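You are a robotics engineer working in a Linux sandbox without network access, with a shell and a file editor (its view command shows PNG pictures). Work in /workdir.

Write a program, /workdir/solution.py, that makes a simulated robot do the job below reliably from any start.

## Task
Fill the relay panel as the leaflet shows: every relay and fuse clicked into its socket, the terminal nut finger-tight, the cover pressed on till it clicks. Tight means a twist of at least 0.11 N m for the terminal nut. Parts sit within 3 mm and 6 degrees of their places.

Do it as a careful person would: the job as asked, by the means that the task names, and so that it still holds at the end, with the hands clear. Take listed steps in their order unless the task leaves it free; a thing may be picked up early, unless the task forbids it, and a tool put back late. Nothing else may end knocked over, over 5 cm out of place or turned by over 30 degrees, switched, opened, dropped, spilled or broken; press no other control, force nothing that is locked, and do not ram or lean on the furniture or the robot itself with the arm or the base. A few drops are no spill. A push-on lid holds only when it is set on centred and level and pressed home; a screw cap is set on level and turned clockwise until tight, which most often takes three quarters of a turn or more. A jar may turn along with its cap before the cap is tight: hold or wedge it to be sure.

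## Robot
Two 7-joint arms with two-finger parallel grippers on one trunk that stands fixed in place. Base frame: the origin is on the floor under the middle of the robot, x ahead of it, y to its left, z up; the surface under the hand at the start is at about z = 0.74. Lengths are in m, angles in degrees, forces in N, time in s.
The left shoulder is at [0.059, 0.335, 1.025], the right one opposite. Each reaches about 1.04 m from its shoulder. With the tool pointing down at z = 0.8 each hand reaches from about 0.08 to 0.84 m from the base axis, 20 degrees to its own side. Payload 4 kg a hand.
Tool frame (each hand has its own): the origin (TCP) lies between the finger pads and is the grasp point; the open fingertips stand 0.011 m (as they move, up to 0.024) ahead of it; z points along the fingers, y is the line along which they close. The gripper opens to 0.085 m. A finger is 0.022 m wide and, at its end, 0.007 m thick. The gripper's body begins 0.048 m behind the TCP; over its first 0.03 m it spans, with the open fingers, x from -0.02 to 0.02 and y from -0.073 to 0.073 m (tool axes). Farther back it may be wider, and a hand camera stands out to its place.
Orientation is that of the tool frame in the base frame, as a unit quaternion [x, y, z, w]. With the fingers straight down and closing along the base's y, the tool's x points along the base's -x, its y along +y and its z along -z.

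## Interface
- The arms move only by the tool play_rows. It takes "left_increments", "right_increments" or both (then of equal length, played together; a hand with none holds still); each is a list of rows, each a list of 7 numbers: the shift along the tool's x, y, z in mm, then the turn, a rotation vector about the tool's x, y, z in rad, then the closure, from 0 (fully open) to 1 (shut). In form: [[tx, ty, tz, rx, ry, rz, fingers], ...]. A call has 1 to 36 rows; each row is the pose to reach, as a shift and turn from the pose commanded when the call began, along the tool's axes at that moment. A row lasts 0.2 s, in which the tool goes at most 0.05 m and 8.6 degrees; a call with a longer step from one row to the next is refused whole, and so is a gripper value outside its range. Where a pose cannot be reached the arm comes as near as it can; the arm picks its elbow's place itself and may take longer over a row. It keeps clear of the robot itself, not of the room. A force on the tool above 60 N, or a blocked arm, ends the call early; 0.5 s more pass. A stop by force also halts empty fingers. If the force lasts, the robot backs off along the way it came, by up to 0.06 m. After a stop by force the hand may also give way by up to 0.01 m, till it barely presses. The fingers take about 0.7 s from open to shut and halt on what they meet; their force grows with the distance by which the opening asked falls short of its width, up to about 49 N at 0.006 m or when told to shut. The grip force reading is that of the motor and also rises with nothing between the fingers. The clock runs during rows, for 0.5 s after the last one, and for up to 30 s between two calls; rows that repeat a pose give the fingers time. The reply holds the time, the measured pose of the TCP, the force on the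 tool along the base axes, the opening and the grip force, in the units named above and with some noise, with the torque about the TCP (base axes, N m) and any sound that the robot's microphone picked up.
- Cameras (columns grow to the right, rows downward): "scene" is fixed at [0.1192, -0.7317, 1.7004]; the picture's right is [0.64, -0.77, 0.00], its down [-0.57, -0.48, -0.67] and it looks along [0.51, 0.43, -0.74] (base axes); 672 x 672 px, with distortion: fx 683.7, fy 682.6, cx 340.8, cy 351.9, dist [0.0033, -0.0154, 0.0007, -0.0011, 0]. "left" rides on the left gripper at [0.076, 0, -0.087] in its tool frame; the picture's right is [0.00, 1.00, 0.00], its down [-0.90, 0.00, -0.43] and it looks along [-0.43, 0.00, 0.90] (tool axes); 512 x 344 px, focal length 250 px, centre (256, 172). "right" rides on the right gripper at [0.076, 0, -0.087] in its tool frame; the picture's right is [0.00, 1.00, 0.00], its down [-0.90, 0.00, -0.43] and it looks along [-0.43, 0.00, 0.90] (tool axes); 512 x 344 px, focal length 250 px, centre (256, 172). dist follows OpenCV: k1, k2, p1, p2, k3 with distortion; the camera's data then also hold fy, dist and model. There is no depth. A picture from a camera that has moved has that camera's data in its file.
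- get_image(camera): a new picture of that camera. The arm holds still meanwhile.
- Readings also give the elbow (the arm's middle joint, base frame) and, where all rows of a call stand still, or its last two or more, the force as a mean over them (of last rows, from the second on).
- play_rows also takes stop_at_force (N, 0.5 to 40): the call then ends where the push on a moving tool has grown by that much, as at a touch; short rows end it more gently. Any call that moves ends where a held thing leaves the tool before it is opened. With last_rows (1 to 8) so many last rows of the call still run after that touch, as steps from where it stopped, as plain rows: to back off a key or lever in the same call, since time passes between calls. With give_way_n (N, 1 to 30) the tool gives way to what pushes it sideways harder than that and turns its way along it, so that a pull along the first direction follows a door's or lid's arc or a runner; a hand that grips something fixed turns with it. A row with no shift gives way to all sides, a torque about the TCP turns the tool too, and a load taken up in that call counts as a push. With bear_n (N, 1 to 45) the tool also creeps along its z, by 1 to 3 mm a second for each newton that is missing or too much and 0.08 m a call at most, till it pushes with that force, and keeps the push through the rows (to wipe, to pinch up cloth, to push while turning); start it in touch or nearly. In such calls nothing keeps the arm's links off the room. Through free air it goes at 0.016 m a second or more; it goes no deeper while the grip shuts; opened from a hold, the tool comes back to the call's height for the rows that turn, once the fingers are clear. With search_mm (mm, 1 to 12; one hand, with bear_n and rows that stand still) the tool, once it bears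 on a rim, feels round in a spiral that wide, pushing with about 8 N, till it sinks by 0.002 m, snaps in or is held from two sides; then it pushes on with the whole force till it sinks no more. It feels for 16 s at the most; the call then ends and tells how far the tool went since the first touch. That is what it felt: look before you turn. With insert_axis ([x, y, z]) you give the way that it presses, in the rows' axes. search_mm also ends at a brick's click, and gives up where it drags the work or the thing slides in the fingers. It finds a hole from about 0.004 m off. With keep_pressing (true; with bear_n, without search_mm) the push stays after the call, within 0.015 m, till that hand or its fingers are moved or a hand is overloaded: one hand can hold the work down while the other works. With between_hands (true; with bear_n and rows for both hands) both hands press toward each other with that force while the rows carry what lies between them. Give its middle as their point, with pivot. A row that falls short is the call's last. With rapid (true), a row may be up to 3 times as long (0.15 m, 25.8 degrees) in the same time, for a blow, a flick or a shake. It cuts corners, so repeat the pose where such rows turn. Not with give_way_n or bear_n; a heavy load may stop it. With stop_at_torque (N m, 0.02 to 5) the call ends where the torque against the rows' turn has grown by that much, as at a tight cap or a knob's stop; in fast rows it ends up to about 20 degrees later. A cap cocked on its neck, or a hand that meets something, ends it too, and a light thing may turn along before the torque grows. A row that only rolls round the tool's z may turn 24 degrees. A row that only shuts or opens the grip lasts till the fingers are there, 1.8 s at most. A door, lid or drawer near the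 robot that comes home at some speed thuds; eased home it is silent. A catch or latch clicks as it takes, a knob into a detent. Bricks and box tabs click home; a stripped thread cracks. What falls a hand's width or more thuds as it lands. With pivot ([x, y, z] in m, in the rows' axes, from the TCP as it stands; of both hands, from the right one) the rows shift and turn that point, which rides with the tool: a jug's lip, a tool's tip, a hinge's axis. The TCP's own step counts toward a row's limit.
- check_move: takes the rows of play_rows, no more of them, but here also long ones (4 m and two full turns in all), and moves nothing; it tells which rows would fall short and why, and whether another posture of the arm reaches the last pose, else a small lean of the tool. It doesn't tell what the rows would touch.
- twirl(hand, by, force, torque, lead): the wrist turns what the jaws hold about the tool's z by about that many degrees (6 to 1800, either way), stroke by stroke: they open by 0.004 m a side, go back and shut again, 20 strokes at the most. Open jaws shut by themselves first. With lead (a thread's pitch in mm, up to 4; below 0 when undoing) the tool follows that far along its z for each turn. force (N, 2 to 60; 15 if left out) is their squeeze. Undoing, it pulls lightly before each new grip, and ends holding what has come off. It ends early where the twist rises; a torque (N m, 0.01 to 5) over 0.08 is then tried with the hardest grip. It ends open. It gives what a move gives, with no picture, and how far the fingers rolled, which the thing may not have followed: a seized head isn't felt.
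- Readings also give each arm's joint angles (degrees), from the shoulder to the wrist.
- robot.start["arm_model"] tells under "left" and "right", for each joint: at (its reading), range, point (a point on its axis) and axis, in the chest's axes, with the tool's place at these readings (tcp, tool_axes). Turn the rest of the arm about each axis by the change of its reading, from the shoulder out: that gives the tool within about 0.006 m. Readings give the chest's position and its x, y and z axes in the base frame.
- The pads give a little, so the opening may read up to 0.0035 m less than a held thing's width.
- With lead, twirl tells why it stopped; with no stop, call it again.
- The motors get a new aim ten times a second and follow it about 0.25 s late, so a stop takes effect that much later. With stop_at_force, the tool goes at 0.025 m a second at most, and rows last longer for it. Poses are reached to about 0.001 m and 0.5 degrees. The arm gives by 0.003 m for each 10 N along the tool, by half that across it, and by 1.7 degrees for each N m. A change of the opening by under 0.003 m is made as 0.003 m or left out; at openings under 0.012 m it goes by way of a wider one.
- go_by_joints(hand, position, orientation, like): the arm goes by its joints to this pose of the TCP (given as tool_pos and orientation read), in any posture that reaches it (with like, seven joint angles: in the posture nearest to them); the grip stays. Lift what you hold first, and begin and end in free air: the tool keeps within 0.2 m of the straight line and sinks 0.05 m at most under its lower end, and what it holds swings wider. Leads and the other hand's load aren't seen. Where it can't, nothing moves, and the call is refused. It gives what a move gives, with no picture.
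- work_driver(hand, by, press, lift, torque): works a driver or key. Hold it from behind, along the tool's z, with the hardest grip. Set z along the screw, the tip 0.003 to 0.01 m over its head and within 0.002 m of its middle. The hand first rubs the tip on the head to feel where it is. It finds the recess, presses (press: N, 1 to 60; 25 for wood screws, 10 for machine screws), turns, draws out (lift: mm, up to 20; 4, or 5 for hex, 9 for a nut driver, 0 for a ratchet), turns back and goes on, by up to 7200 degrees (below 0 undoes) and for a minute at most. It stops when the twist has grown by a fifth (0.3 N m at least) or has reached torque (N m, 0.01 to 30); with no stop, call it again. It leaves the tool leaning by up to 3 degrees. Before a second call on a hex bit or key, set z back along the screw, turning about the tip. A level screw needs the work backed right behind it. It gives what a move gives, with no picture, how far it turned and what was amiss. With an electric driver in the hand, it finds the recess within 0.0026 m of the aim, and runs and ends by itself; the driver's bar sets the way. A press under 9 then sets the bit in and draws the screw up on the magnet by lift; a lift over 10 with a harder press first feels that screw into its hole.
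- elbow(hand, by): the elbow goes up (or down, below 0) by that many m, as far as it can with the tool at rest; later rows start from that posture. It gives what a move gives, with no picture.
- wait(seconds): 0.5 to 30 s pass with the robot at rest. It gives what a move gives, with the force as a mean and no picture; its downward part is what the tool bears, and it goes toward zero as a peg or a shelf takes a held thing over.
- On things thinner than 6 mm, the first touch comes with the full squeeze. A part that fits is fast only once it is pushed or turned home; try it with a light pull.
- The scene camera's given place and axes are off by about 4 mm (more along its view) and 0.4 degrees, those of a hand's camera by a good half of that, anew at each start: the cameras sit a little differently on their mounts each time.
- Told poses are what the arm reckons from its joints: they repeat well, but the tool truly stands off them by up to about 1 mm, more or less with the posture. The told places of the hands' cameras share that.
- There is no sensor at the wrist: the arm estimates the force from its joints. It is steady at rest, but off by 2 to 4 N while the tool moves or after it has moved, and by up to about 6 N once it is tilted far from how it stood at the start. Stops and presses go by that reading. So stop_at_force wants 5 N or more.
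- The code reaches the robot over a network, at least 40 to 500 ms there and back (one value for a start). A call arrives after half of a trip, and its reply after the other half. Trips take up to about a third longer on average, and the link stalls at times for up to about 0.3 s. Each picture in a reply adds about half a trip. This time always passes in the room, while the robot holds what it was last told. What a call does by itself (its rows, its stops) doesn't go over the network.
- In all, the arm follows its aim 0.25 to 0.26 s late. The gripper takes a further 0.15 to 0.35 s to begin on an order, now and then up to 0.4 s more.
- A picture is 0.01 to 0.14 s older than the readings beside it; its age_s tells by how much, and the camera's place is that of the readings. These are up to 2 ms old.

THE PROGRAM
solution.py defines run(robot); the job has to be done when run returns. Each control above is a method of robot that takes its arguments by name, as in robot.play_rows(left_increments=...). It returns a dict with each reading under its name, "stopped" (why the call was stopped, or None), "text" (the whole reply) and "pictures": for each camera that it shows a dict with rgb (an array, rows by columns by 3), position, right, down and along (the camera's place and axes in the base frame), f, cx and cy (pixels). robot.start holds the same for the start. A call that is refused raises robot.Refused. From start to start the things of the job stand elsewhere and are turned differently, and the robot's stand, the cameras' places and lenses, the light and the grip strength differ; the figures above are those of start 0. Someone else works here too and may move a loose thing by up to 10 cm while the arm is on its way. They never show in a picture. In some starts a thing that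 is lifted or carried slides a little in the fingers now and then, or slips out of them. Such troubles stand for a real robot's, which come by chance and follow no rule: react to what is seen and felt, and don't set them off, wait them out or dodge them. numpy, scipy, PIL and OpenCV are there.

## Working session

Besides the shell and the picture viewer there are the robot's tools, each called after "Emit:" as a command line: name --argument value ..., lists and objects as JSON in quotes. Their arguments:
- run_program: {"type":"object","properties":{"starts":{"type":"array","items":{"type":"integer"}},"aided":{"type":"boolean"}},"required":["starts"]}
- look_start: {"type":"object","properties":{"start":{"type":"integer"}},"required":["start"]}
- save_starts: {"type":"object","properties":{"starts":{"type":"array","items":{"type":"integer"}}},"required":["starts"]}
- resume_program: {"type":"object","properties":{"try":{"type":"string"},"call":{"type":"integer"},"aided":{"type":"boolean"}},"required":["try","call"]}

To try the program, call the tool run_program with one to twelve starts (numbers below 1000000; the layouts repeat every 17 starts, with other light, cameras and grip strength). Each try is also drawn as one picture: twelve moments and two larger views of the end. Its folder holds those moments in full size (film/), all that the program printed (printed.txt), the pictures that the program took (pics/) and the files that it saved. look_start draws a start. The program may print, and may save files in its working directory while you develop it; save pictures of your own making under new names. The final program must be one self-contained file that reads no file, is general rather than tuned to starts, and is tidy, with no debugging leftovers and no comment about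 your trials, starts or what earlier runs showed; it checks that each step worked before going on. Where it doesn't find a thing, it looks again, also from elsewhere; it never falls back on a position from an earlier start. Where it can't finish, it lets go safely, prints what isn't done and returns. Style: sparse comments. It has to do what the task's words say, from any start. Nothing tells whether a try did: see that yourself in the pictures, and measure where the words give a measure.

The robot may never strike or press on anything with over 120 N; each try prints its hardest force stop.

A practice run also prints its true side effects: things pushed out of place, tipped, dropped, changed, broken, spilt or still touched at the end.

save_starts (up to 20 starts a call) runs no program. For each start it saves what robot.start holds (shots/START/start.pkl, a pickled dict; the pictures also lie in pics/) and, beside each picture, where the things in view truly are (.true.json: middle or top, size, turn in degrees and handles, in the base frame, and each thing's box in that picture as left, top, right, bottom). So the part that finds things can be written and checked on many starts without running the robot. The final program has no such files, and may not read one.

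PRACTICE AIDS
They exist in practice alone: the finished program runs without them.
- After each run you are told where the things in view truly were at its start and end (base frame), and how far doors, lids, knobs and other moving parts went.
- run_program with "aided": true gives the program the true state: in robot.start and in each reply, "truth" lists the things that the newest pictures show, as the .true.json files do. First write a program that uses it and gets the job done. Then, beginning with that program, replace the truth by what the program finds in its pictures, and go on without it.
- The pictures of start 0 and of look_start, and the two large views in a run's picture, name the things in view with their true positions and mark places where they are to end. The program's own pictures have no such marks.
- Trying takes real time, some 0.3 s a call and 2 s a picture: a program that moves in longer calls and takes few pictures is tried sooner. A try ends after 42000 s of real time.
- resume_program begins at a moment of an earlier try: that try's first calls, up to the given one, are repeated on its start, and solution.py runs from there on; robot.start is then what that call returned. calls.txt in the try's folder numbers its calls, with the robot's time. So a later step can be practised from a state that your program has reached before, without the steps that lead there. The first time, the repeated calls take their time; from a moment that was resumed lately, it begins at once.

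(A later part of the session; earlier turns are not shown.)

Emit:
run_program --starts '[608,609,610,611,612,613,614,615,616,617,618,619]'

```text
start 608: the program ran to its end; ended at 2254 s after 980 calls; force stops 0; side effects: none; picture: runs/040_start608/film.png
truly, at the start (base frame, m): grey panel relay middle [0.667, 0.275, 0.762], turned -127.0 degrees; black panel relay middle [0.499, -0.016, 0.754], turned 6.0 degrees; purple panel relay middle [0.67, 0.388, 0.754], turned -180.0 degrees; black panel relay middle [0.558, 0.109, 0.758], turned -173.0 degrees; grey panel relay middle [0.462, 0.037, 0.754], turned -101.0 degrees; green thirty amp fuse middle [0.521, -0.19, 0.744], turned -89.0 degrees; blue sixty amp fuse middle [0.537, 0.372, 0.744], turned 164.0 degrees; yellow twenty amp fuse middle [0.384, 0.117, 0.744], turned 84.0 degrees; red fifty amp fuse middle [0.87, 0.227, 0.744], turned 57.0 degrees; orange forty amp fuse middle [0.482, 0.134, 0.744], turned 127.0 degrees; red fifty amp fuse middle [0.763, 0.164, 0.744], turned 90.0 degrees; yellow twenty amp fuse middle [0.553, 0.05, 0.744], turned -129.0 degrees; orange forty amp fuse middle [0.774, 0.088, 0.744], turned -107.0 degrees; green thirty amp fuse middle [0.55, 0.254, 0.744], turned -42.0 degrees; blue sixty amp fuse middle [0.699, 0.22, 0.761], turned 0.0 degrees; terminal nut middle [0.44, -0.158, 0.749], turned 135.0 degrees
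truly, at the end (base frame, m): grey panel relay middle [0.716, -0.188, 0.791], turned 90.0 degrees; black panel relay middle [0.716, -0.05, 0.79], turned 90.0 degrees; purple panel relay middle [0.716, -0.096, 0.79], turned 90.0 degrees; black panel relay middle [0.716, -0.142, 0.79], turned 90.0 degrees; grey panel relay middle [0.716, -0.003, 0.791], turned 90.0 degrees; green thirty amp fuse middle [0.662, -0.141, 0.788], turned 90.0 degrees; blue sixty amp fuse middle [0.662, -0.188, 0.788], turned -90.0 degrees; yellow twenty amp fuse middle [0.623, -0.095, 0.788], turned 90.0 degrees; red fifty amp fuse middle [0.623, -0.141, 0.788], turned 90.0 degrees; orange forty amp fuse middle [0.662, -0.095, 0.788], turned 90.0 degrees; red fifty amp fuse middle [0.662, -0.004, 0.788], turned 90.0 degrees; yellow twenty amp fuse middle [0.662, -0.049, 0.788], turned 90.0 degrees; orange forty amp fuse middle [0.623, -0.187, 0.788], turned 90.0 degrees; green thirty amp fuse middle [0.623, -0.003, 0.788], turned 90.0 degrees; blue sixty amp fuse middle [0.623, -0.049, 0.788], turned 90.0 degrees; terminal nut middle [0.642, -0.222, 0.794], turned -180.0 degrees
Setback: the green fuse slipped out of the left hand.
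Setback: the blue fuse slipped out of the left hand.
Setback: the blue fuse slipped out of the left hand.
Setback: the blue fuse slipped out of the left hand.
All parts are in, the nut is tight and the cover is on.

start 609: the program ran to its end; ended at 2182 s after 916 calls; force stops 0; side effects: none; picture: runs/040_start609/film.png
truly, at the start (base frame, m): grey panel relay middle [0.768, 0.142, 0.754], turned 92.0 degrees; black panel relay middle [0.465, 0.295, 0.754], turned 100.0 degrees; purple panel relay middle [0.802, 0.206, 0.754], turned 109.0 degrees; black panel relay middle [0.688, 0.351, 0.754], turned -94.0 degrees; grey panel relay middle [0.738, -0.045, 0.754], turned -59.0 degrees; green thirty amp fuse middle [0.477, -0.105, 0.744], turned 90.0 degrees; blue sixty amp fuse middle [0.433, -0.178, 0.744], turned 105.0 degrees; yellow twenty amp fuse middle [0.33, 0.124, 0.744], turned 141.0 degrees; red fifty amp fuse middle [0.596, -0.006, 0.751], turned -172.0 degrees; orange forty amp fuse middle [0.482, -0.004, 0.744], turned -173.0 degrees; red fifty amp fuse middle [0.383, 0.013, 0.744], turned 62.0 degrees; yellow twenty amp fuse middle [0.443, 0.221, 0.744], turned 150.0 degrees; orange forty amp fuse middle [0.619, 0.175, 0.752], turned -74.0 degrees; green thirty amp fuse middle [0.448, 0.106, 0.744], turned -172.0 degrees; blue sixty amp fuse middle [0.605, 0.283, 0.749], turned -115.0 degrees; terminal nut middle [0.386, -0.13, 0.749], turned 159.0 degrees
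truly, at the end (base frame, m): grey panel relay middle [0.666, -0.053, 0.79], turned 90.0 degrees; black panel relay middle [0.666, -0.1, 0.79], turned 90.0 degrees; purple panel relay middle [0.666, -0.146, 0.79], turned 90.0 degrees; black panel relay middle [0.666, -0.192, 0.79], turned 90.0 degrees; grey panel relay middle [0.666, -0.238, 0.79], turned 90.0 degrees; green thirty amp fuse middle [0.612, -0.191, 0.788], turned -90.0 degrees; blue sixty amp fuse middle [0.612, -0.237, 0.788], turned 90.0 degrees; yellow twenty amp fuse middle [0.573, -0.145, 0.788], turned 90.0 degrees; red fifty amp fuse middle [0.612, -0.054, 0.788], turned 90.0 degrees; orange forty amp fuse middle [0.612, -0.145, 0.788], turned 90.0 degrees; red fifty amp fuse middle [0.573, -0.191, 0.788], turned 90.0 degrees; yellow twenty amp fuse middle [0.612, -0.099, 0.788], turned 90.0 degrees; orange forty amp fuse middle [0.573, -0.238, 0.788], turned 90.0 degrees; green thirty amp fuse middle [0.573, -0.053, 0.788], turned 90.0 degrees; blue sixty amp fuse middle [0.573, -0.099, 0.788], turned 90.0 degrees; terminal nut middle [0.592, -0.272, 0.794], turned 179.0 degrees
Setback: the green fuse has slid in the fingers.
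Setback: the cover is not where it was seen.
All parts are in, the nut is tight and the cover is on.

start 610: the program ran to its end; ended at 2840 s after 1266 calls; force stops 0; side effects: none; picture: runs/040_start610/film.png
truly, at the start (base frame, m): grey panel relay middle [0.477, 0.394, 0.754], turned -23.0 degrees; black panel relay middle [0.695, 0.481, 0.754], turned -161.0 degrees; purple panel relay middle [0.498, 0.048, 0.754], turned 32.0 degrees; black panel relay middle [0.761, 0.248, 0.758], turned -18.0 degrees; grey panel relay middle [0.493, 0.3, 0.754], turned 174.0 degrees; green thirty amp fuse middle [0.556, 0.267, 0.747], turned 39.0 degrees; blue sixty amp fuse middle [0.437, 0.155, 0.744], turned 111.0 degrees; yellow twenty amp fuse middle [0.818, 0.413, 0.744], turned 57.0 degrees; red fifty amp fuse middle [0.672, 0.359, 0.752], turned -8.0 degrees; orange forty amp fuse middle [0.586, 0.36, 0.765], turned -112.0 degrees; red fifty amp fuse middle [0.562, -0.109, 0.744], turned -102.0 degrees; yellow twenty amp fuse middle [0.697, 0.156, 0.748], turned -67.0 degrees; orange forty amp fuse middle [0.748, 0.147, 0.752], turned 7.0 degrees; green thirty amp fuse middle [0.761, 0.171, 0.744], turned -21.0 degrees; blue sixty amp fuse middle [0.571, 0.176, 0.75], turned -43.0 degrees; terminal nut middle [0.718, -0.286, 0.749], turned -158.0 degrees
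truly, at the end (base frame, m): grey panel relay middle [0.716, 0.097, 0.79], turned -90.0 degrees; black panel relay middle [0.716, 0.05, 0.79], turned -90.0 degrees; purple panel relay middle [0.716, 0.004, 0.79], turned 90.0 degrees; black panel relay middle [0.716, -0.041, 0.79], turned 90.0 degrees; grey panel relay middle [0.716, -0.087, 0.79], turned 90.0 degrees; green thirty amp fuse middle [0.623, 0.096, 0.788], turned 90.0 degrees; blue sixty amp fuse middle [0.623, 0.05, 0.788], turned 90.0 degrees; yellow twenty amp fuse middle [0.662, 0.051, 0.788], turned -90.0 degrees; red fifty amp fuse middle [0.623, -0.041, 0.788], turned -90.0 degrees; orange forty amp fuse middle [0.623, -0.088, 0.788], turned 90.0 degrees; red fifty amp fuse middle [0.662, 0.097, 0.788], turned 90.0 degrees; yellow twenty amp fuse middle [0.623, 0.004, 0.788], turned 90.0 degrees; orange forty amp fuse middle [0.662, 0.004, 0.788], turned -90.0 degrees; green thirty amp fuse middle [0.662, -0.042, 0.788], turned 90.0 degrees; blue sixty amp fuse middle [0.662, -0.088, 0.788], turned 90.0 degrees; terminal nut middle [0.642, -0.122, 0.794], turned 180.0 degrees
Setback: the grey relay slipped out of the right hand.
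Setback: the grey relay slipped out of the right hand.
Setback: the black relay did not go into its socket.
Setback: the right hand did not get there (stopped in row 2 (right hand): the arm was blocked; the commanded pose is now the measured one).
Setback: the right hand did not get there (stopped in row 2 (right hand): the arm was blocked; the commanded pose is now the measured one).
Setback: the black relay slipped out of the right hand.
Setback: the orange fuse slipped out of the left hand.
Setback: the green fuse slipped out of the left hand.
Setback: the green fuse slipped out of the left hand.
Setback: the green fuse is not where it was seen.
Setback: the red fuse slipped out of the left hand.
Setback: the orange fuse slipped out of the left hand.
All parts are in, the nut is tight and the cover is on.

start 611: the program ran to its end; ended at 2243 s after 1017 calls; force stops 0; side effects: none; picture: runs/040_start611/film.png
truly, at the start (base frame, m): grey panel relay middle [0.531, 0.098, 0.754], turned -173.0 degrees; black panel relay middle [0.618, 0.185, 0.767], turned 14.0 degrees; purple panel relay middle [0.404, 0.076, 0.754], turned 104.0 degrees; black panel relay middle [0.442, -0.067, 0.754], turned 179.0 degrees; grey panel relay middle [0.452, -0.011, 0.754], turned -75.0 degrees; green thirty amp fuse middle [0.563, -0.017, 0.747], turned -30.0 degrees; blue sixty amp fuse middle [0.485, -0.119, 0.744], turned -43.0 degrees; yellow twenty amp fuse middle [0.773, 0.179, 0.744], turned 96.0 degrees; red fifty amp fuse middle [0.744, 0.262, 0.752], turned -88.0 degrees; orange forty amp fuse middle [0.484, 0.154, 0.744], turned -81.0 degrees; red fifty amp fuse middle [0.376, 0.152, 0.744], turned 134.0 degrees; yellow twenty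 amp fuse middle [0.658, 0.071, 0.748], turned 158.0 degrees; orange forty amp fuse middle [0.805, 0.091, 0.744], turned -123.0 degrees; green thirty amp fuse middle [0.657, 0.044, 0.751], turned -95.0 degrees; blue sixty amp fuse middle [0.4, 0.274, 0.744], turned 150.0 degrees; terminal nut middle [0.595, -0.29, 0.749], turned -49.0 degrees
truly, at the end (base frame, m): grey panel relay middle [0.716, -0.004, 0.79], turned 90.0 degrees; black panel relay middle [0.716, -0.141, 0.79], turned 90.0 degrees; purple panel relay middle [0.716, -0.096, 0.79], turned 90.0 degrees; black panel relay middle [0.716, -0.05, 0.79], turned 90.0 degrees; grey panel relay middle [0.716, -0.188, 0.79], turned 90.0 degrees; green thirty amp fuse middle [0.623, -0.004, 0.788], turned 90.0 degrees; blue sixty amp fuse middle [0.662, -0.188, 0.788], turned 90.0 degrees; yellow twenty amp fuse middle [0.662, -0.05, 0.788], turned 90.0 degrees; red fifty amp fuse middle [0.623, -0.142, 0.788], turned 90.0 degrees; orange forty amp fuse middle [0.662, -0.095, 0.788], turned 90.0 degrees; red fifty amp fuse middle [0.662, -0.003, 0.788], turned 90.0 degrees; yellow twenty amp fuse middle [0.623, -0.096, 0.788], turned 90.0 degrees; orange forty amp fuse middle [0.623, -0.187, 0.788], turned 90.0 degrees; green thirty amp fuse middle [0.662, -0.142, 0.788], turned 90.0 degrees; blue sixty amp fuse middle [0.623, -0.05, 0.788], turned 90.0 degrees; terminal nut middle [0.642, -0.222, 0.794], turned 0.0 degrees
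Setback: the purple relay has slid in the fingers.
Setback: the green fuse slipped out of the right hand.
Setback: the fingers met something on their way to the nut.
All parts are in, the nut is tight and the cover is on.

start 612: the program ran to its end; ended at 2099 s after 996 calls; force stops 0; side effects: none; picture: runs/040_start612/film.png
truly, at the start (base frame, m): grey panel relay middle [0.786, 0.255, 0.754], turned -151.0 degrees; black panel relay middle [0.662, -0.042, 0.757], turned -90.0 degrees; purple panel relay middle [0.441, -0.132, 0.754], turned -14.0 degrees; black panel relay middle [0.735, -0.028, 0.754], turned 83.0 degrees; grey panel relay middle [0.496, -0.269, 0.754], turned 67.0 degrees; green thirty amp fuse middle [0.599, 0.232, 0.75], turned 144.0 degrees; blue sixty amp fuse middle [0.412, 0.003, 0.744], turned -109.0 degrees; yellow twenty amp fuse middle [0.337, 0.069, 0.744], turned 70.0 degrees; red fifty amp fuse middle [0.744, 0.116, 0.744], turned -66.0 degrees; orange forty amp fuse middle [0.6, 0.291, 0.744], turned -126.0 degrees; red fifty amp fuse middle [0.511, 0.034, 0.748], turned 38.0 degrees; yellow twenty amp fuse middle [0.742, 0.043, 0.744], turned -41.0 degrees; orange forty amp fuse middle [0.507, 0.256, 0.744], turned -105.0 degrees; green thirty amp fuse middle [0.46, -0.04, 0.744], turned -160.0 degrees; blue sixty amp fuse middle [0.442, 0.134, 0.744], turned 96.0 degrees; terminal nut middle [0.439, -0.379, 0.749], turned 174.0 degrees
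truly, at the end (base frame, m): grey panel relay middle [0.666, -0.104, 0.79], turned 90.0 degrees; black panel relay middle [0.666, -0.15, 0.79], turned 90.0 degrees; purple panel relay middle [0.666, -0.196, 0.79], turned 90.0 degrees; black panel relay middle [0.666, -0.242, 0.79], turned 90.0 degrees; grey panel relay middle [0.666, -0.288, 0.79], turned 90.0 degrees; green thirty amp fuse middle [0.573, -0.104, 0.788], turned -90.0 degrees; blue sixty amp fuse middle [0.612, -0.288, 0.788], turned -90.0 degrees; yellow twenty amp fuse middle [0.612, -0.15, 0.788], turned 90.0 degrees; red fifty amp fuse middle [0.612, -0.104, 0.788], turned 90.0 degrees; orange forty amp fuse middle [0.612, -0.196, 0.788], turned 90.0 degrees; red fifty amp fuse middle [0.573, -0.242, 0.788], turned 90.0 degrees; yellow twenty amp fuse middle [0.573, -0.196, 0.788], turned 90.0 degrees; orange forty amp fuse middle [0.573, -0.288, 0.788], turned 90.0 degrees; green thirty amp fuse middle [0.612, -0.242, 0.788], turned 90.0 degrees; blue sixty amp fuse middle [0.573, -0.15, 0.788], turned 90.0 degrees; terminal nut middle [0.592, -0.322, 0.794], turned -180.0 degrees
Setback: the blue fuse has slid in the fingers.
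Setback: the green fuse slipped out of the right hand.
Setback: the fingers did not get the green fuse (opening 0 mm).
Setback: a pose is out of the left arm's reach.
Setback: the yellow fuse slipped out of the left hand.
Setback: the cover has slid in the fingers.
All parts are in, the nut is tight and the cover is on.

start 613: the program ran to its end; ended at 2341 s after 948 calls; force stops 0; side effects: none; picture: runs/040_start613/film.png
truly, at the start (base frame, m): grey panel relay middle [0.759, 0.406, 0.754], turned -154.0 degrees; black panel relay middle [0.676, 0.57, 0.754], turned -76.0 degrees; purple panel relay middle [0.747, 0.531, 0.754], turned 173.0 degrees; black panel relay middle [0.431, 0.477, 0.754], turned 156.0 degrees; grey panel relay middle [0.721, 0.063, 0.756], turned -97.0 degrees; green thirty amp fuse middle [0.423, 0.066, 0.744], turned 111.0 degrees; blue sixty amp fuse middle [0.578, 0.216, 0.749], turned -48.0 degrees; yellow twenty amp fuse middle [0.503, 0.301, 0.744], turned -66.0 degrees; red fifty amp fuse middle [0.415, 0.197, 0.744], turned -134.0 degrees; orange forty amp fuse middle [0.662, 0.504, 0.744], turned 116.0 degrees; red fifty amp fuse middle [0.383, 0.379, 0.744], turned 72.0 degrees; yellow twenty amp fuse middle [0.73, 0.204, 0.744], turned 104.0 degrees; orange forty amp fuse middle [0.397, 0.137, 0.744], turned 131.0 degrees; green thirty amp fuse middle [0.573, 0.268, 0.765], turned -31.0 degrees; blue sixty amp fuse middle [0.729, 0.15, 0.744], turned 39.0 degrees; terminal nut middle [0.462, -0.128, 0.749], turned -159.0 degrees
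truly, at the end (base frame, m): grey panel relay middle [0.666, -0.038, 0.79], turned 90.0 degrees; black panel relay middle [0.666, 0.008, 0.79], turned -90.0 degrees; purple panel relay middle [0.666, 0.055, 0.79], turned 90.0 degrees; black panel relay middle [0.666, 0.101, 0.79], turned 90.0 degrees; grey panel relay middle [0.666, 0.146, 0.79], turned -90.0 degrees; green thirty amp fuse middle [0.612, 0.008, 0.788], turned 90.0 degrees; blue sixty amp fuse middle [0.612, -0.038, 0.788], turned 90.0 degrees; yellow twenty amp fuse middle [0.612, 0.101, 0.788], turned 90.0 degrees; red fifty amp fuse middle [0.612, 0.146, 0.788], turned 90.0 degrees; orange forty amp fuse middle [0.573, -0.038, 0.788], turned -90.0 degrees; red fifty amp fuse middle [0.573, 0.009, 0.788], turned -90.0 degrees; yellow twenty amp fuse middle [0.573, 0.054, 0.788], turned -90.0 degrees; orange forty amp fuse middle [0.612, 0.054, 0.788], turned -90.0 degrees; green thirty amp fuse middle [0.573, 0.146, 0.788], turned -90.0 degrees; blue sixty amp fuse middle [0.573, 0.101, 0.788], turned -90.0 degrees; terminal nut middle [0.592, -0.072, 0.794], turned -134.0 degrees
Setback: the black relay slipped out of the left hand.
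Setback: the orange fuse has slid in the fingers.
Setback: the green fuse is not where it was seen.
All parts are in, the nut is tight and the cover is on.

start 614: the program ran to its end; ended at 2104 s after 915 calls; force stops 1, the hardest at 60 N; side effects: none; picture: runs/040_start614/film.png
truly, at the start (base frame, m): grey panel relay middle [0.375, 0.297, 0.754], turned -74.0 degrees; black panel relay middle [0.507, 0.121, 0.757], turned 178.0 degrees; purple panel relay middle [0.807, 0.237, 0.754], turned -14.0 degrees; black panel relay middle [0.389, 0.037, 0.754], turned 143.0 degrees; grey panel relay middle [0.476, 0.027, 0.754], turned -117.0 degrees; green thirty amp fuse middle [0.705, 0.242, 0.751], turned 38.0 degrees; blue sixty amp fuse middle [0.766, 0.175, 0.744], turned 119.0 degrees; yellow twenty amp fuse middle [0.438, 0.279, 0.744], turned -41.0 degrees; red fifty amp fuse middle [0.403, -0.123, 0.744], turned 36.0 degrees; orange forty amp fuse middle [0.472, -0.11, 0.744], turned 53.0 degrees; red fifty amp fuse middle [0.421, 0.373, 0.744], turned 97.0 degrees; yellow twenty amp fuse middle [0.605, 0.354, 0.744], turned 4.0 degrees; orange forty amp fuse middle [0.759, 0.084, 0.744], turned -120.0 degrees; green thirty amp fuse middle [0.37, 0.142, 0.744], turned 56.0 degrees; blue sixty amp fuse middle [0.763, -0.06, 0.744], turned 53.0 degrees; terminal nut middle [0.451, -0.423, 0.749], turned 17.0 degrees
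truly, at the end (base frame, m): grey panel relay middle [0.666, -0.188, 0.79], turned 90.0 degrees; black panel relay middle [0.666, -0.141, 0.79], turned 90.0 degrees; purple panel relay middle [0.666, -0.095, 0.79], turned 90.0 degrees; black panel relay middle [0.666, -0.049, 0.79], turned 90.0 degrees; grey panel relay middle [0.666, -0.004, 0.79], turned 90.0 degrees; green thirty amp fuse middle [0.573, -0.004, 0.788], turned -90.0 degrees; blue sixty amp fuse middle [0.612, -0.188, 0.788], turned 90.0 degrees; yellow twenty amp fuse middle [0.573, -0.096, 0.788], turned 90.0 degrees; red fifty amp fuse middle [0.612, -0.004, 0.788], turned 90.0 degrees; orange forty amp fuse middle [0.573, -0.188, 0.788], turned 90.0 degrees; red fifty amp fuse middle [0.573, -0.141, 0.788], turned 90.0 degrees; yellow twenty amp fuse middle [0.612, -0.049, 0.788], turned 90.0 degrees; orange forty amp fuse middle [0.612, -0.096, 0.788], turned 90.0 degrees; green thirty amp fuse middle [0.612, -0.141, 0.788], turned -90.0 degrees; blue sixty amp fuse middle [0.573, -0.05, 0.788], turned -90.0 degrees; terminal nut middle [0.592, -0.222, 0.794], turned 46.0 degrees
Setback: the orange fuse has slid in the fingers.
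Setback: the green fuse has slid in the fingers.
Setback: the orange fuse has slid in the fingers.
All parts are in, the nut is tight and the cover is on.

start 615: the program ran to its end; ended at 2947 s after 1172 calls; force stops 0; side effects: none; picture: runs/040_start615/film.png
truly, at the start (base frame, m): grey panel relay middle [0.623, 0.182, 0.762], turned 178.0 degrees; black panel relay middle [0.623, 0.009, 0.758], turned -102.0 degrees; purple panel relay middle [0.747, -0.127, 0.754], turned -79.0 degrees; black panel relay middle [0.571, 0.006, 0.758], turned 84.0 degrees; grey panel relay middle [0.442, -0.049, 0.754], turned -119.0 degrees; green thirty amp fuse middle [0.513, 0.038, 0.749], turned -136.0 degrees; blue sixty amp fuse middle [0.772, 0.34, 0.744], turned -44.0 degrees; yellow twenty amp fuse middle [0.7, 0.055, 0.749], turned -113.0 degrees; red fifty amp fuse middle [0.55, 0.217, 0.763], turned 1.0 degrees; orange forty amp fuse middle [0.511, -0.091, 0.744], turned -79.0 degrees; red fifty amp fuse middle [0.38, 0.025, 0.744], turned 127.0 degrees; yellow twenty amp fuse middle [0.6, 0.383, 0.744], turned 87.0 degrees; orange forty amp fuse middle [0.414, 0.184, 0.744], turned -178.0 degrees; green thirty amp fuse middle [0.46, 0.089, 0.744], turned 71.0 degrees; blue sixty amp fuse middle [0.494, 0.188, 0.744], turned -132.0 degrees; terminal nut middle [0.468, -0.243, 0.749], turned 80.0 degrees
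truly, at the end (base frame, m): grey panel relay middle [0.666, -0.237, 0.79], turned 90.0 degrees; black panel relay middle [0.666, -0.1, 0.79], turned -90.0 degrees; purple panel relay middle [0.666, -0.146, 0.79], turned 90.0 degrees; black panel relay middle [0.666, -0.191, 0.79], turned 90.0 degrees; grey panel relay middle [0.666, -0.053, 0.79], turned 90.0 degrees; green thirty amp fuse middle [0.573, -0.054, 0.788], turned 90.0 degrees; blue sixty amp fuse middle [0.573, -0.099, 0.788], turned 90.0 degrees; yellow twenty amp fuse middle [0.573, -0.146, 0.788], turned 90.0 degrees; red fifty amp fuse middle [0.573, -0.192, 0.788], turned 90.0 degrees; orange forty amp fuse middle [0.612, -0.145, 0.788], turned 90.0 degrees; red fifty amp fuse middle [0.612, -0.053, 0.788], turned 90.0 degrees; yellow twenty amp fuse middle [0.612, -0.099, 0.788], turned 90.0 degrees; orange forty amp fuse middle [0.573, -0.238, 0.788], turned 90.0 degrees; green thirty amp fuse middle [0.612, -0.192, 0.788], turned 90.0 degrees; blue sixty amp fuse middle [0.612, -0.238, 0.788], turned 90.0 degrees; terminal nut middle [0.592, -0.272, 0.794], turned 89.0 degrees
Setback: no black relay is to be seen.
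Setback: the yellow fuse slipped out of the left hand.
Setback: the orange fuse slipped out of the left hand.
Setback: the fingers did not get the green fuse (opening 0 mm).
Setback: the red fuse slipped out of the right hand.
Setback: the cover slipped out of the right hand.
All parts are in, the nut is tight and the cover is on.

start 616: the program ran to its end; ended at 2336 s after 1010 calls; force stops 0; side effects: none; picture: runs/040_start616/film.png
truly, at the start (base frame, m): grey panel relay middle [0.737, -0.126, 0.754], turned -22.0 degrees; black panel relay middle [0.661, 0.242, 0.754], turned -162.0 degrees; purple panel relay middle [0.722, 0.152, 0.759], turned -26.0 degrees; black panel relay middle [0.678, 0.298, 0.754], turned -169.0 degrees; grey panel relay middle [0.444, 0.098, 0.754], turned 136.0 degrees; green thirty amp fuse middle [0.839, 0.119, 0.744], turned -74.0 degrees; blue sixty amp fuse middle [0.732, 0.009, 0.744], turned 117.0 degrees; yellow twenty amp fuse middle [0.731, -0.065, 0.744], turned 119.0 degrees; red fifty amp fuse middle [0.506, -0.152, 0.744], turned 99.0 degrees; orange forty amp fuse middle [0.343, -0.08, 0.744], turned -98.0 degrees; red fifty amp fuse middle [0.727, -0.218, 0.744], turned 177.0 degrees; yellow twenty amp fuse middle [0.397, 0.262, 0.744], turned 46.0 degrees; orange forty amp fuse middle [0.499, -0.058, 0.744], turned 41.0 degrees; green thirty amp fuse middle [0.473, 0.018, 0.744], turned 134.0 degrees; blue sixty amp fuse middle [0.875, 0.057, 0.744], turned -40.0 degrees; terminal nut middle [0.462, -0.164, 0.749], turned 46.0 degrees
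truly, at the end (base frame, m): grey panel relay middle [0.666, -0.288, 0.79], turned 90.0 degrees; black panel relay middle [0.666, -0.15, 0.79], turned 90.0 degrees; purple panel relay middle [0.666, -0.196, 0.791], turned 90.0 degrees; black panel relay middle [0.666, -0.242, 0.79], turned -90.0 degrees; grey panel relay middle [0.666, -0.103, 0.791], turned 90.0 degrees; green thirty amp fuse middle [0.573, -0.103, 0.788], turned 90.0 degrees; blue sixty amp fuse middle [0.612, -0.287, 0.788], turned 90.0 degrees; yellow twenty amp fuse middle [0.573, -0.196, 0.788], turned 90.0 degrees; red fifty amp fuse middle [0.612, -0.104, 0.788], turned 90.0 degrees; orange forty amp fuse middle [0.612, -0.195, 0.788], turned 90.0 degrees; red fifty amp fuse middle [0.573, -0.242, 0.788], turned 90.0 degrees; yellow twenty amp fuse middle [0.612, -0.15, 0.788], turned 90.0 degrees; orange forty amp fuse middle [0.573, -0.287, 0.788], turned -90.0 degrees; green thirty amp fuse middle [0.612, -0.241, 0.788], turned 90.0 degrees; blue sixty amp fuse middle [0.573, -0.149, 0.788], turned 90.0 degrees; terminal nut middle [0.592, -0.322, 0.794], turned 91.0 degrees
Setback: the fingers did not get the grey relay (opening 0 mm).
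Setback: the red fuse slipped out of the left hand.
Setback: the orange fuse slipped out of the right hand.
All parts are in, the nut is tight and the cover is on.

start 617: the program ran to its end; ended at 2168 s after 979 calls; force stops 0; side effects: none; picture: runs/040_start617/film.png
truly, at the start (base frame, m): grey panel relay middle [0.501, 0.176, 0.754], turned -164.0 degrees; black panel relay middle [0.506, 0.303, 0.754], turned 77.0 degrees; purple panel relay middle [0.371, 0.042, 0.754], turned 77.0 degrees; black panel relay middle [0.745, 0.132, 0.754], turned -88.0 degrees; grey panel relay middle [0.388, 0.327, 0.754], turned 145.0 degrees; green thirty amp fuse middle [0.451, 0.393, 0.744], turned 126.0 degrees; blue sixty amp fuse middle [0.417, 0.157, 0.744], turned 5.0 degrees; yellow twenty amp fuse middle [0.765, 0.19, 0.744], turned -84.0 degrees; red fifty amp fuse middle [0.35, 0.179, 0.744], turned -178.0 degrees; orange forty amp fuse middle [0.469, 0.069, 0.744], turned -173.0 degrees; red fifty amp fuse middle [0.588, 0.459, 0.744], turned 110.0 degrees; yellow twenty amp fuse middle [0.486, 0.469, 0.744], turned 69.0 degrees; orange forty amp fuse middle [0.752, 0.375, 0.744], turned 98.0 degrees; green thirty amp fuse middle [0.47, 0.13, 0.744], turned 91.0 degrees; blue sixty amp fuse middle [0.598, 0.17, 0.747], turned -5.0 degrees; terminal nut middle [0.456, -0.092, 0.749], turned -131.0 degrees
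truly, at the end (base frame, m): grey panel relay middle [0.666, 0.096, 0.79], turned -90.0 degrees; black panel relay middle [0.666, 0.05, 0.79], turned 90.0 degrees; purple panel relay middle [0.666, 0.004, 0.79], turned 90.0 degrees; black panel relay middle [0.666, -0.042, 0.791], turned -90.0 degrees; grey panel relay middle [0.666, -0.088, 0.79], turned 90.0 degrees; green thirty amp fuse middle [0.612, -0.042, 0.788], turned 90.0 degrees; blue sixty amp fuse middle [0.573, 0.05, 0.788], turned -90.0 degrees; yellow twenty amp fuse middle [0.612, 0.05, 0.788], turned 90.0 degrees; red fifty amp fuse middle [0.612, 0.096, 0.788], turned 90.0 degrees; orange forty amp fuse middle [0.612, 0.004, 0.788], turned 90.0 degrees; red fifty amp fuse middle [0.573, -0.042, 0.788], turned -90.0 degrees; yellow twenty amp fuse middle [0.573, 0.004, 0.788], turned 90.0 degrees; orange forty amp fuse middle [0.573, -0.088, 0.788], turned 90.0 degrees; green thirty amp fuse middle [0.573, 0.096, 0.788], turned -90.0 degrees; blue sixty amp fuse middle [0.612, -0.088, 0.788], turned 90.0 degrees; terminal nut middle [0.592, -0.122, 0.794], turned -91.0 degrees
Setback: a pose is out of the left arm's reach.
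Setback: the black relay is not where it was seen.
Setback: the black relay slipped out of the left hand.
Setback: the red fuse slipped out of the right hand.
Setback: the red fuse has slid in the fingers.
All parts are in, the nut is tight and the cover is on.

start 618: the program ran to its end; ended at 2037 s after 944 calls; force stops 0; side effects: none; picture: runs/040_start618/film.png
truly, at the start (base frame, m): grey panel relay middle [0.678, 0.334, 0.758], turned 89.0 degrees; black panel relay middle [0.627, 0.342, 0.754], turned -160.0 degrees; purple panel relay middle [0.473, 0.013, 0.754], turned 78.0 degrees; black panel relay middle [0.396, 0.167, 0.754], turned 122.0 degrees; grey panel relay middle [0.574, 0.061, 0.754], turned 85.0 degrees; green thirty amp fuse middle [0.826, 0.275, 0.744], turned -96.0 degrees; blue sixty amp fuse middle [0.705, 0.2, 0.749], turned -146.0 degrees; yellow twenty amp fuse middle [0.472, 0.185, 0.744], turned 49.0 degrees; red fifty amp fuse middle [0.761, 0.018, 0.744], turned -117.0 degrees; orange forty amp fuse middle [0.59, 0.356, 0.744], turned -113.0 degrees; red fifty amp fuse middle [0.753, -0.136, 0.744], turned 16.0 degrees; yellow twenty amp fuse middle [0.661, 0.409, 0.744], turned -28.0 degrees; orange forty amp fuse middle [0.645, 0.057, 0.744], turned -110.0 degrees; green thirty amp fuse middle [0.448, 0.238, 0.744], turned -87.0 degrees; blue sixty amp fuse middle [0.371, 0.026, 0.744], turned 67.0 degrees; terminal nut middle [0.512, -0.214, 0.749], turned 33.0 degrees
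truly, at the end (base frame, m): grey panel relay middle [0.666, -0.004, 0.79], turned 90.0 degrees; black panel relay middle [0.666, -0.142, 0.79], turned 90.0 degrees; purple panel relay middle [0.666, -0.096, 0.79], turned 90.0 degrees; black panel relay middle [0.666, -0.049, 0.79], turned 90.0 degrees; grey panel relay middle [0.666, -0.188, 0.79], turned 90.0 degrees; green thirty amp fuse middle [0.573, -0.004, 0.788], turned 90.0 degrees; blue sixty amp fuse middle [0.573, -0.05, 0.788], turned 90.0 degrees; yellow twenty amp fuse middle [0.612, -0.05, 0.788], turned 90.0 degrees; red fifty amp fuse middle [0.573, -0.142, 0.788], turned 90.0 degrees; orange forty amp fuse middle [0.612, -0.096, 0.788], turned 90.0 degrees; red fifty amp fuse middle [0.612, -0.005, 0.788], turned 90.0 degrees; yellow twenty amp fuse middle [0.573, -0.096, 0.788], turned 90.0 degrees; orange forty amp fuse middle [0.573, -0.188, 0.788], turned 90.0 degrees; green thirty amp fuse middle [0.612, -0.142, 0.788], turned 90.0 degrees; blue sixty amp fuse middle [0.612, -0.188, 0.788], turned 90.0 degrees; terminal nut middle [0.592, -0.222, 0.794], turned -45.0 degrees
Setback: the fingers did not get the purple relay (opening 0 mm).
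Setback: a pose is out of the right arm's reach.
Setback: a pose is out of the left arm's reach.
Setback: the fingers did not get the orange fuse (opening 23 mm).
All parts are in, the nut is tight and the cover is on.

start 619: the program ran to its end; ended at 2113 s after 873 calls; force stops 0; side effects: none; picture: runs/040_start619/film.png
truly, at the start (base frame, m): grey panel relay middle [0.671, 0.371, 0.754], turned 59.0 degrees; black panel relay middle [0.524, 0.376, 0.754], turned -28.0 degrees; purple panel relay middle [0.732, 0.098, 0.754], turned 111.0 degrees; black panel relay middle [0.508, 0.152, 0.758], turned 164.0 degrees; grey panel relay middle [0.764, 0.313, 0.754], turned -74.0 degrees; green thirty amp fuse middle [0.866, 0.173, 0.744], turned 48.0 degrees; blue sixty amp fuse middle [0.361, 0.112, 0.744], turned -122.0 degrees; yellow twenty amp fuse middle [0.701, 0.174, 0.75], turned 104.0 degrees; red fifty amp fuse middle [0.505, -0.089, 0.744], turned -71.0 degrees; orange forty amp fuse middle [0.696, 0.232, 0.751], turned -94.0 degrees; red fifty amp fuse middle [0.76, -0.043, 0.744], turned -115.0 degrees; yellow twenty amp fuse middle [0.466, 0.291, 0.744], turned -154.0 degrees; orange forty amp fuse middle [0.428, -0.015, 0.744], turned -86.0 degrees; green thirty amp fuse middle [0.759, 0.201, 0.744], turned 66.0 degrees; blue sixty amp fuse middle [0.476, -0.008, 0.744], turned 132.0 degrees; terminal nut middle [0.744, -0.26, 0.749], turned 151.0 degrees
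truly, at the end (base frame, m): grey panel relay middle [0.666, -0.004, 0.79], turned 90.0 degrees; black panel relay middle [0.666, -0.049, 0.79], turned 90.0 degrees; purple panel relay middle [0.666, -0.095, 0.79], turned 90.0 degrees; black panel relay middle [0.666, -0.142, 0.79], turned 90.0 degrees; grey panel relay middle [0.666, -0.187, 0.79], turned 90.0 degrees; green thirty amp fuse middle [0.573, -0.003, 0.788], turned -90.0 degrees; blue sixty amp fuse middle [0.612, -0.187, 0.788], turned 90.0 degrees; yellow twenty amp fuse middle [0.573, -0.095, 0.788], turned 90.0 degrees; red fifty amp fuse middle [0.612, -0.004, 0.788], turned 90.0 degrees; orange forty amp fuse middle [0.573, -0.187, 0.788], turned 90.0 degrees; red fifty amp fuse middle [0.573, -0.142, 0.788], turned 90.0 degrees; yellow twenty amp fuse middle [0.612, -0.05, 0.788], turned 90.0 degrees; orange forty amp fuse middle [0.612, -0.095, 0.788], turned 90.0 degrees; green thirty amp fuse middle [0.612, -0.141, 0.788], turned 90.0 degrees; blue sixty amp fuse middle [0.573, -0.05, 0.788], turned 90.0 degrees; terminal nut middle [0.592, -0.222, 0.794], turned -180.0 degrees
Setback: the grey relay has slid in the fingers.
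Setback: the black relay does not stand right on its place.
Setback: the green fuse has slid in the fingers.
Setback: the cover has slid in the fingers.
All parts are in, the nut is tight and the cover is on.
```

```bash
cd /workdir && cmp solution.py final_v4.py && cmp solution.py runs/040_start608/solution.py && echo same && python - <<'E'
import glob, cv2, numpy as np
ims=[]
for d in sorted(glob.glob('runs/040_start*')):
    f=sorted(glob.glob(d+'/film/*'))
    im=cv2.imread(f[-1]); c=cv2.resize(im[60:340,150:470],None,fx=1.25,fy=1.25,interpolation=cv2.INTER_CUBIC)
    cv2.putText(c,d[-3:],(5,22),0,.8,(0,255,255),2); ims.append(c)
cv2.imwrite('v/end040.png',np.vstack([np.hstack(ims[i:i+4]) for i in (0,4,8)]))
E
F="runs/038_start*/printed.txt runs/040_start*/printed.txt"
for k in "slipped out" "has slid" "did not get the [a-z ]*(open" "was blocked" "met something" "All parts"; do echo "$k: $(cat $F | grep -c "$k") in $(grep -l "$k" $F | wc -l)"; done
```

```text
same
slipped out: 32 in 10
has slid: 21 in 13
did not get the [a-z ]*(open: 18 in 11
was blocked: 2 in 1
met something: 2 in 2
All parts: 24 in 24
```

View /workdir/v/end040.png

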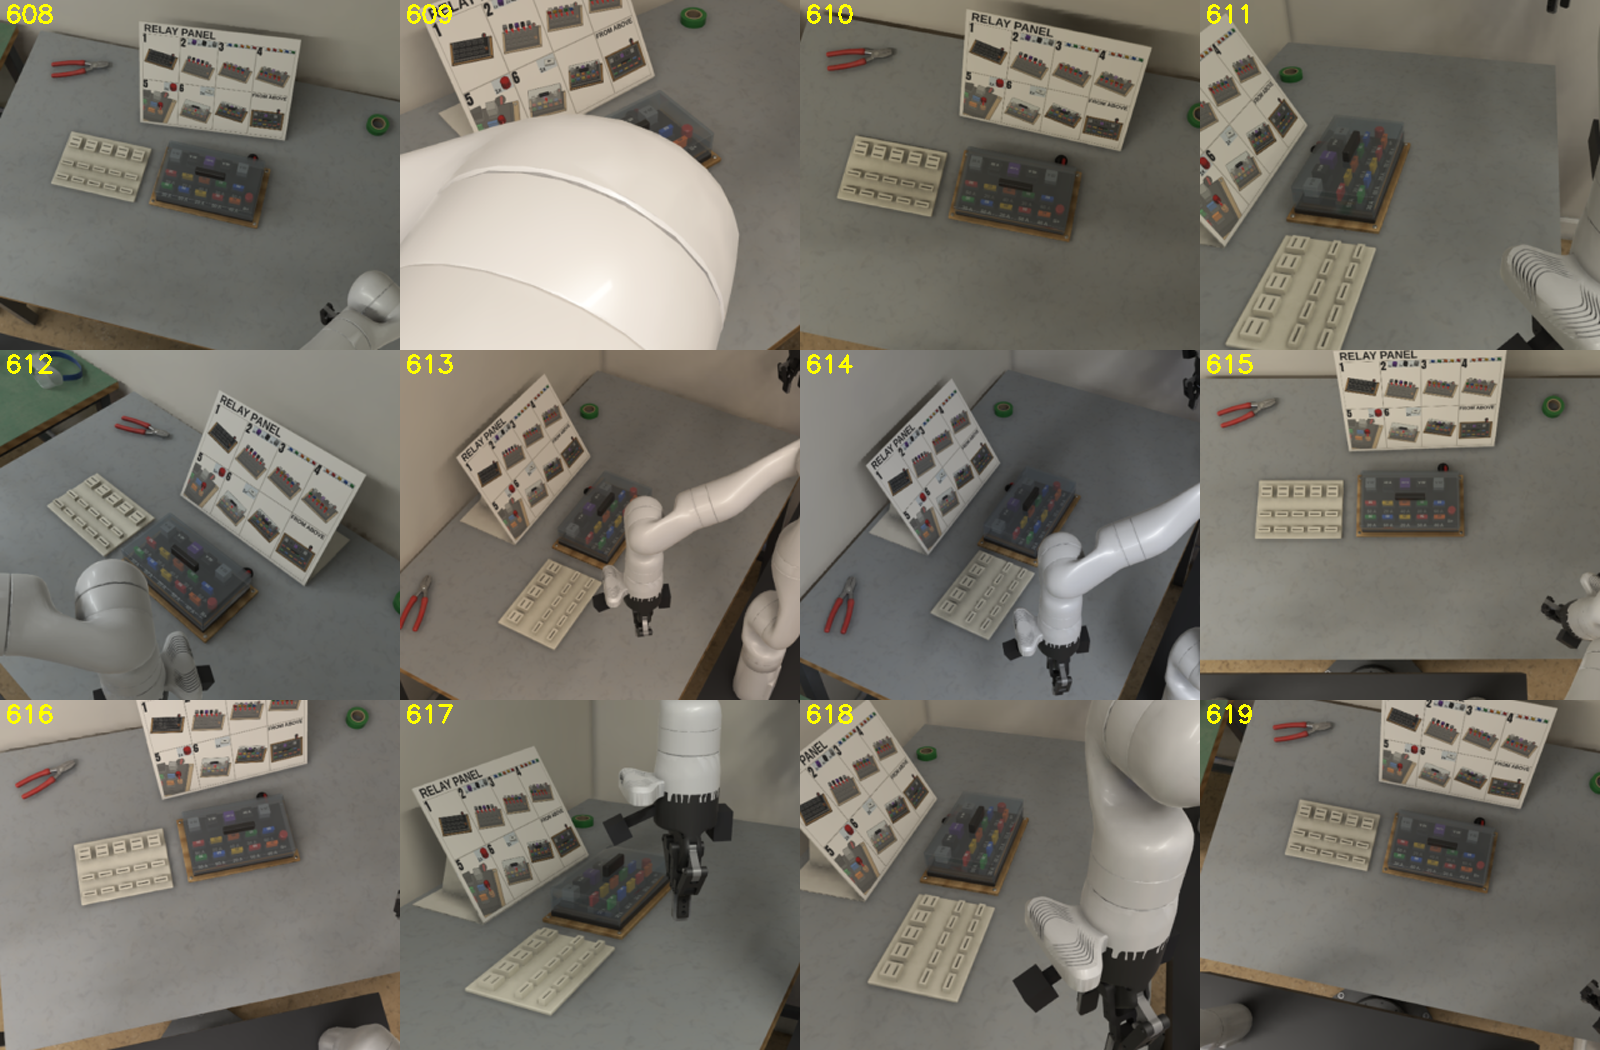

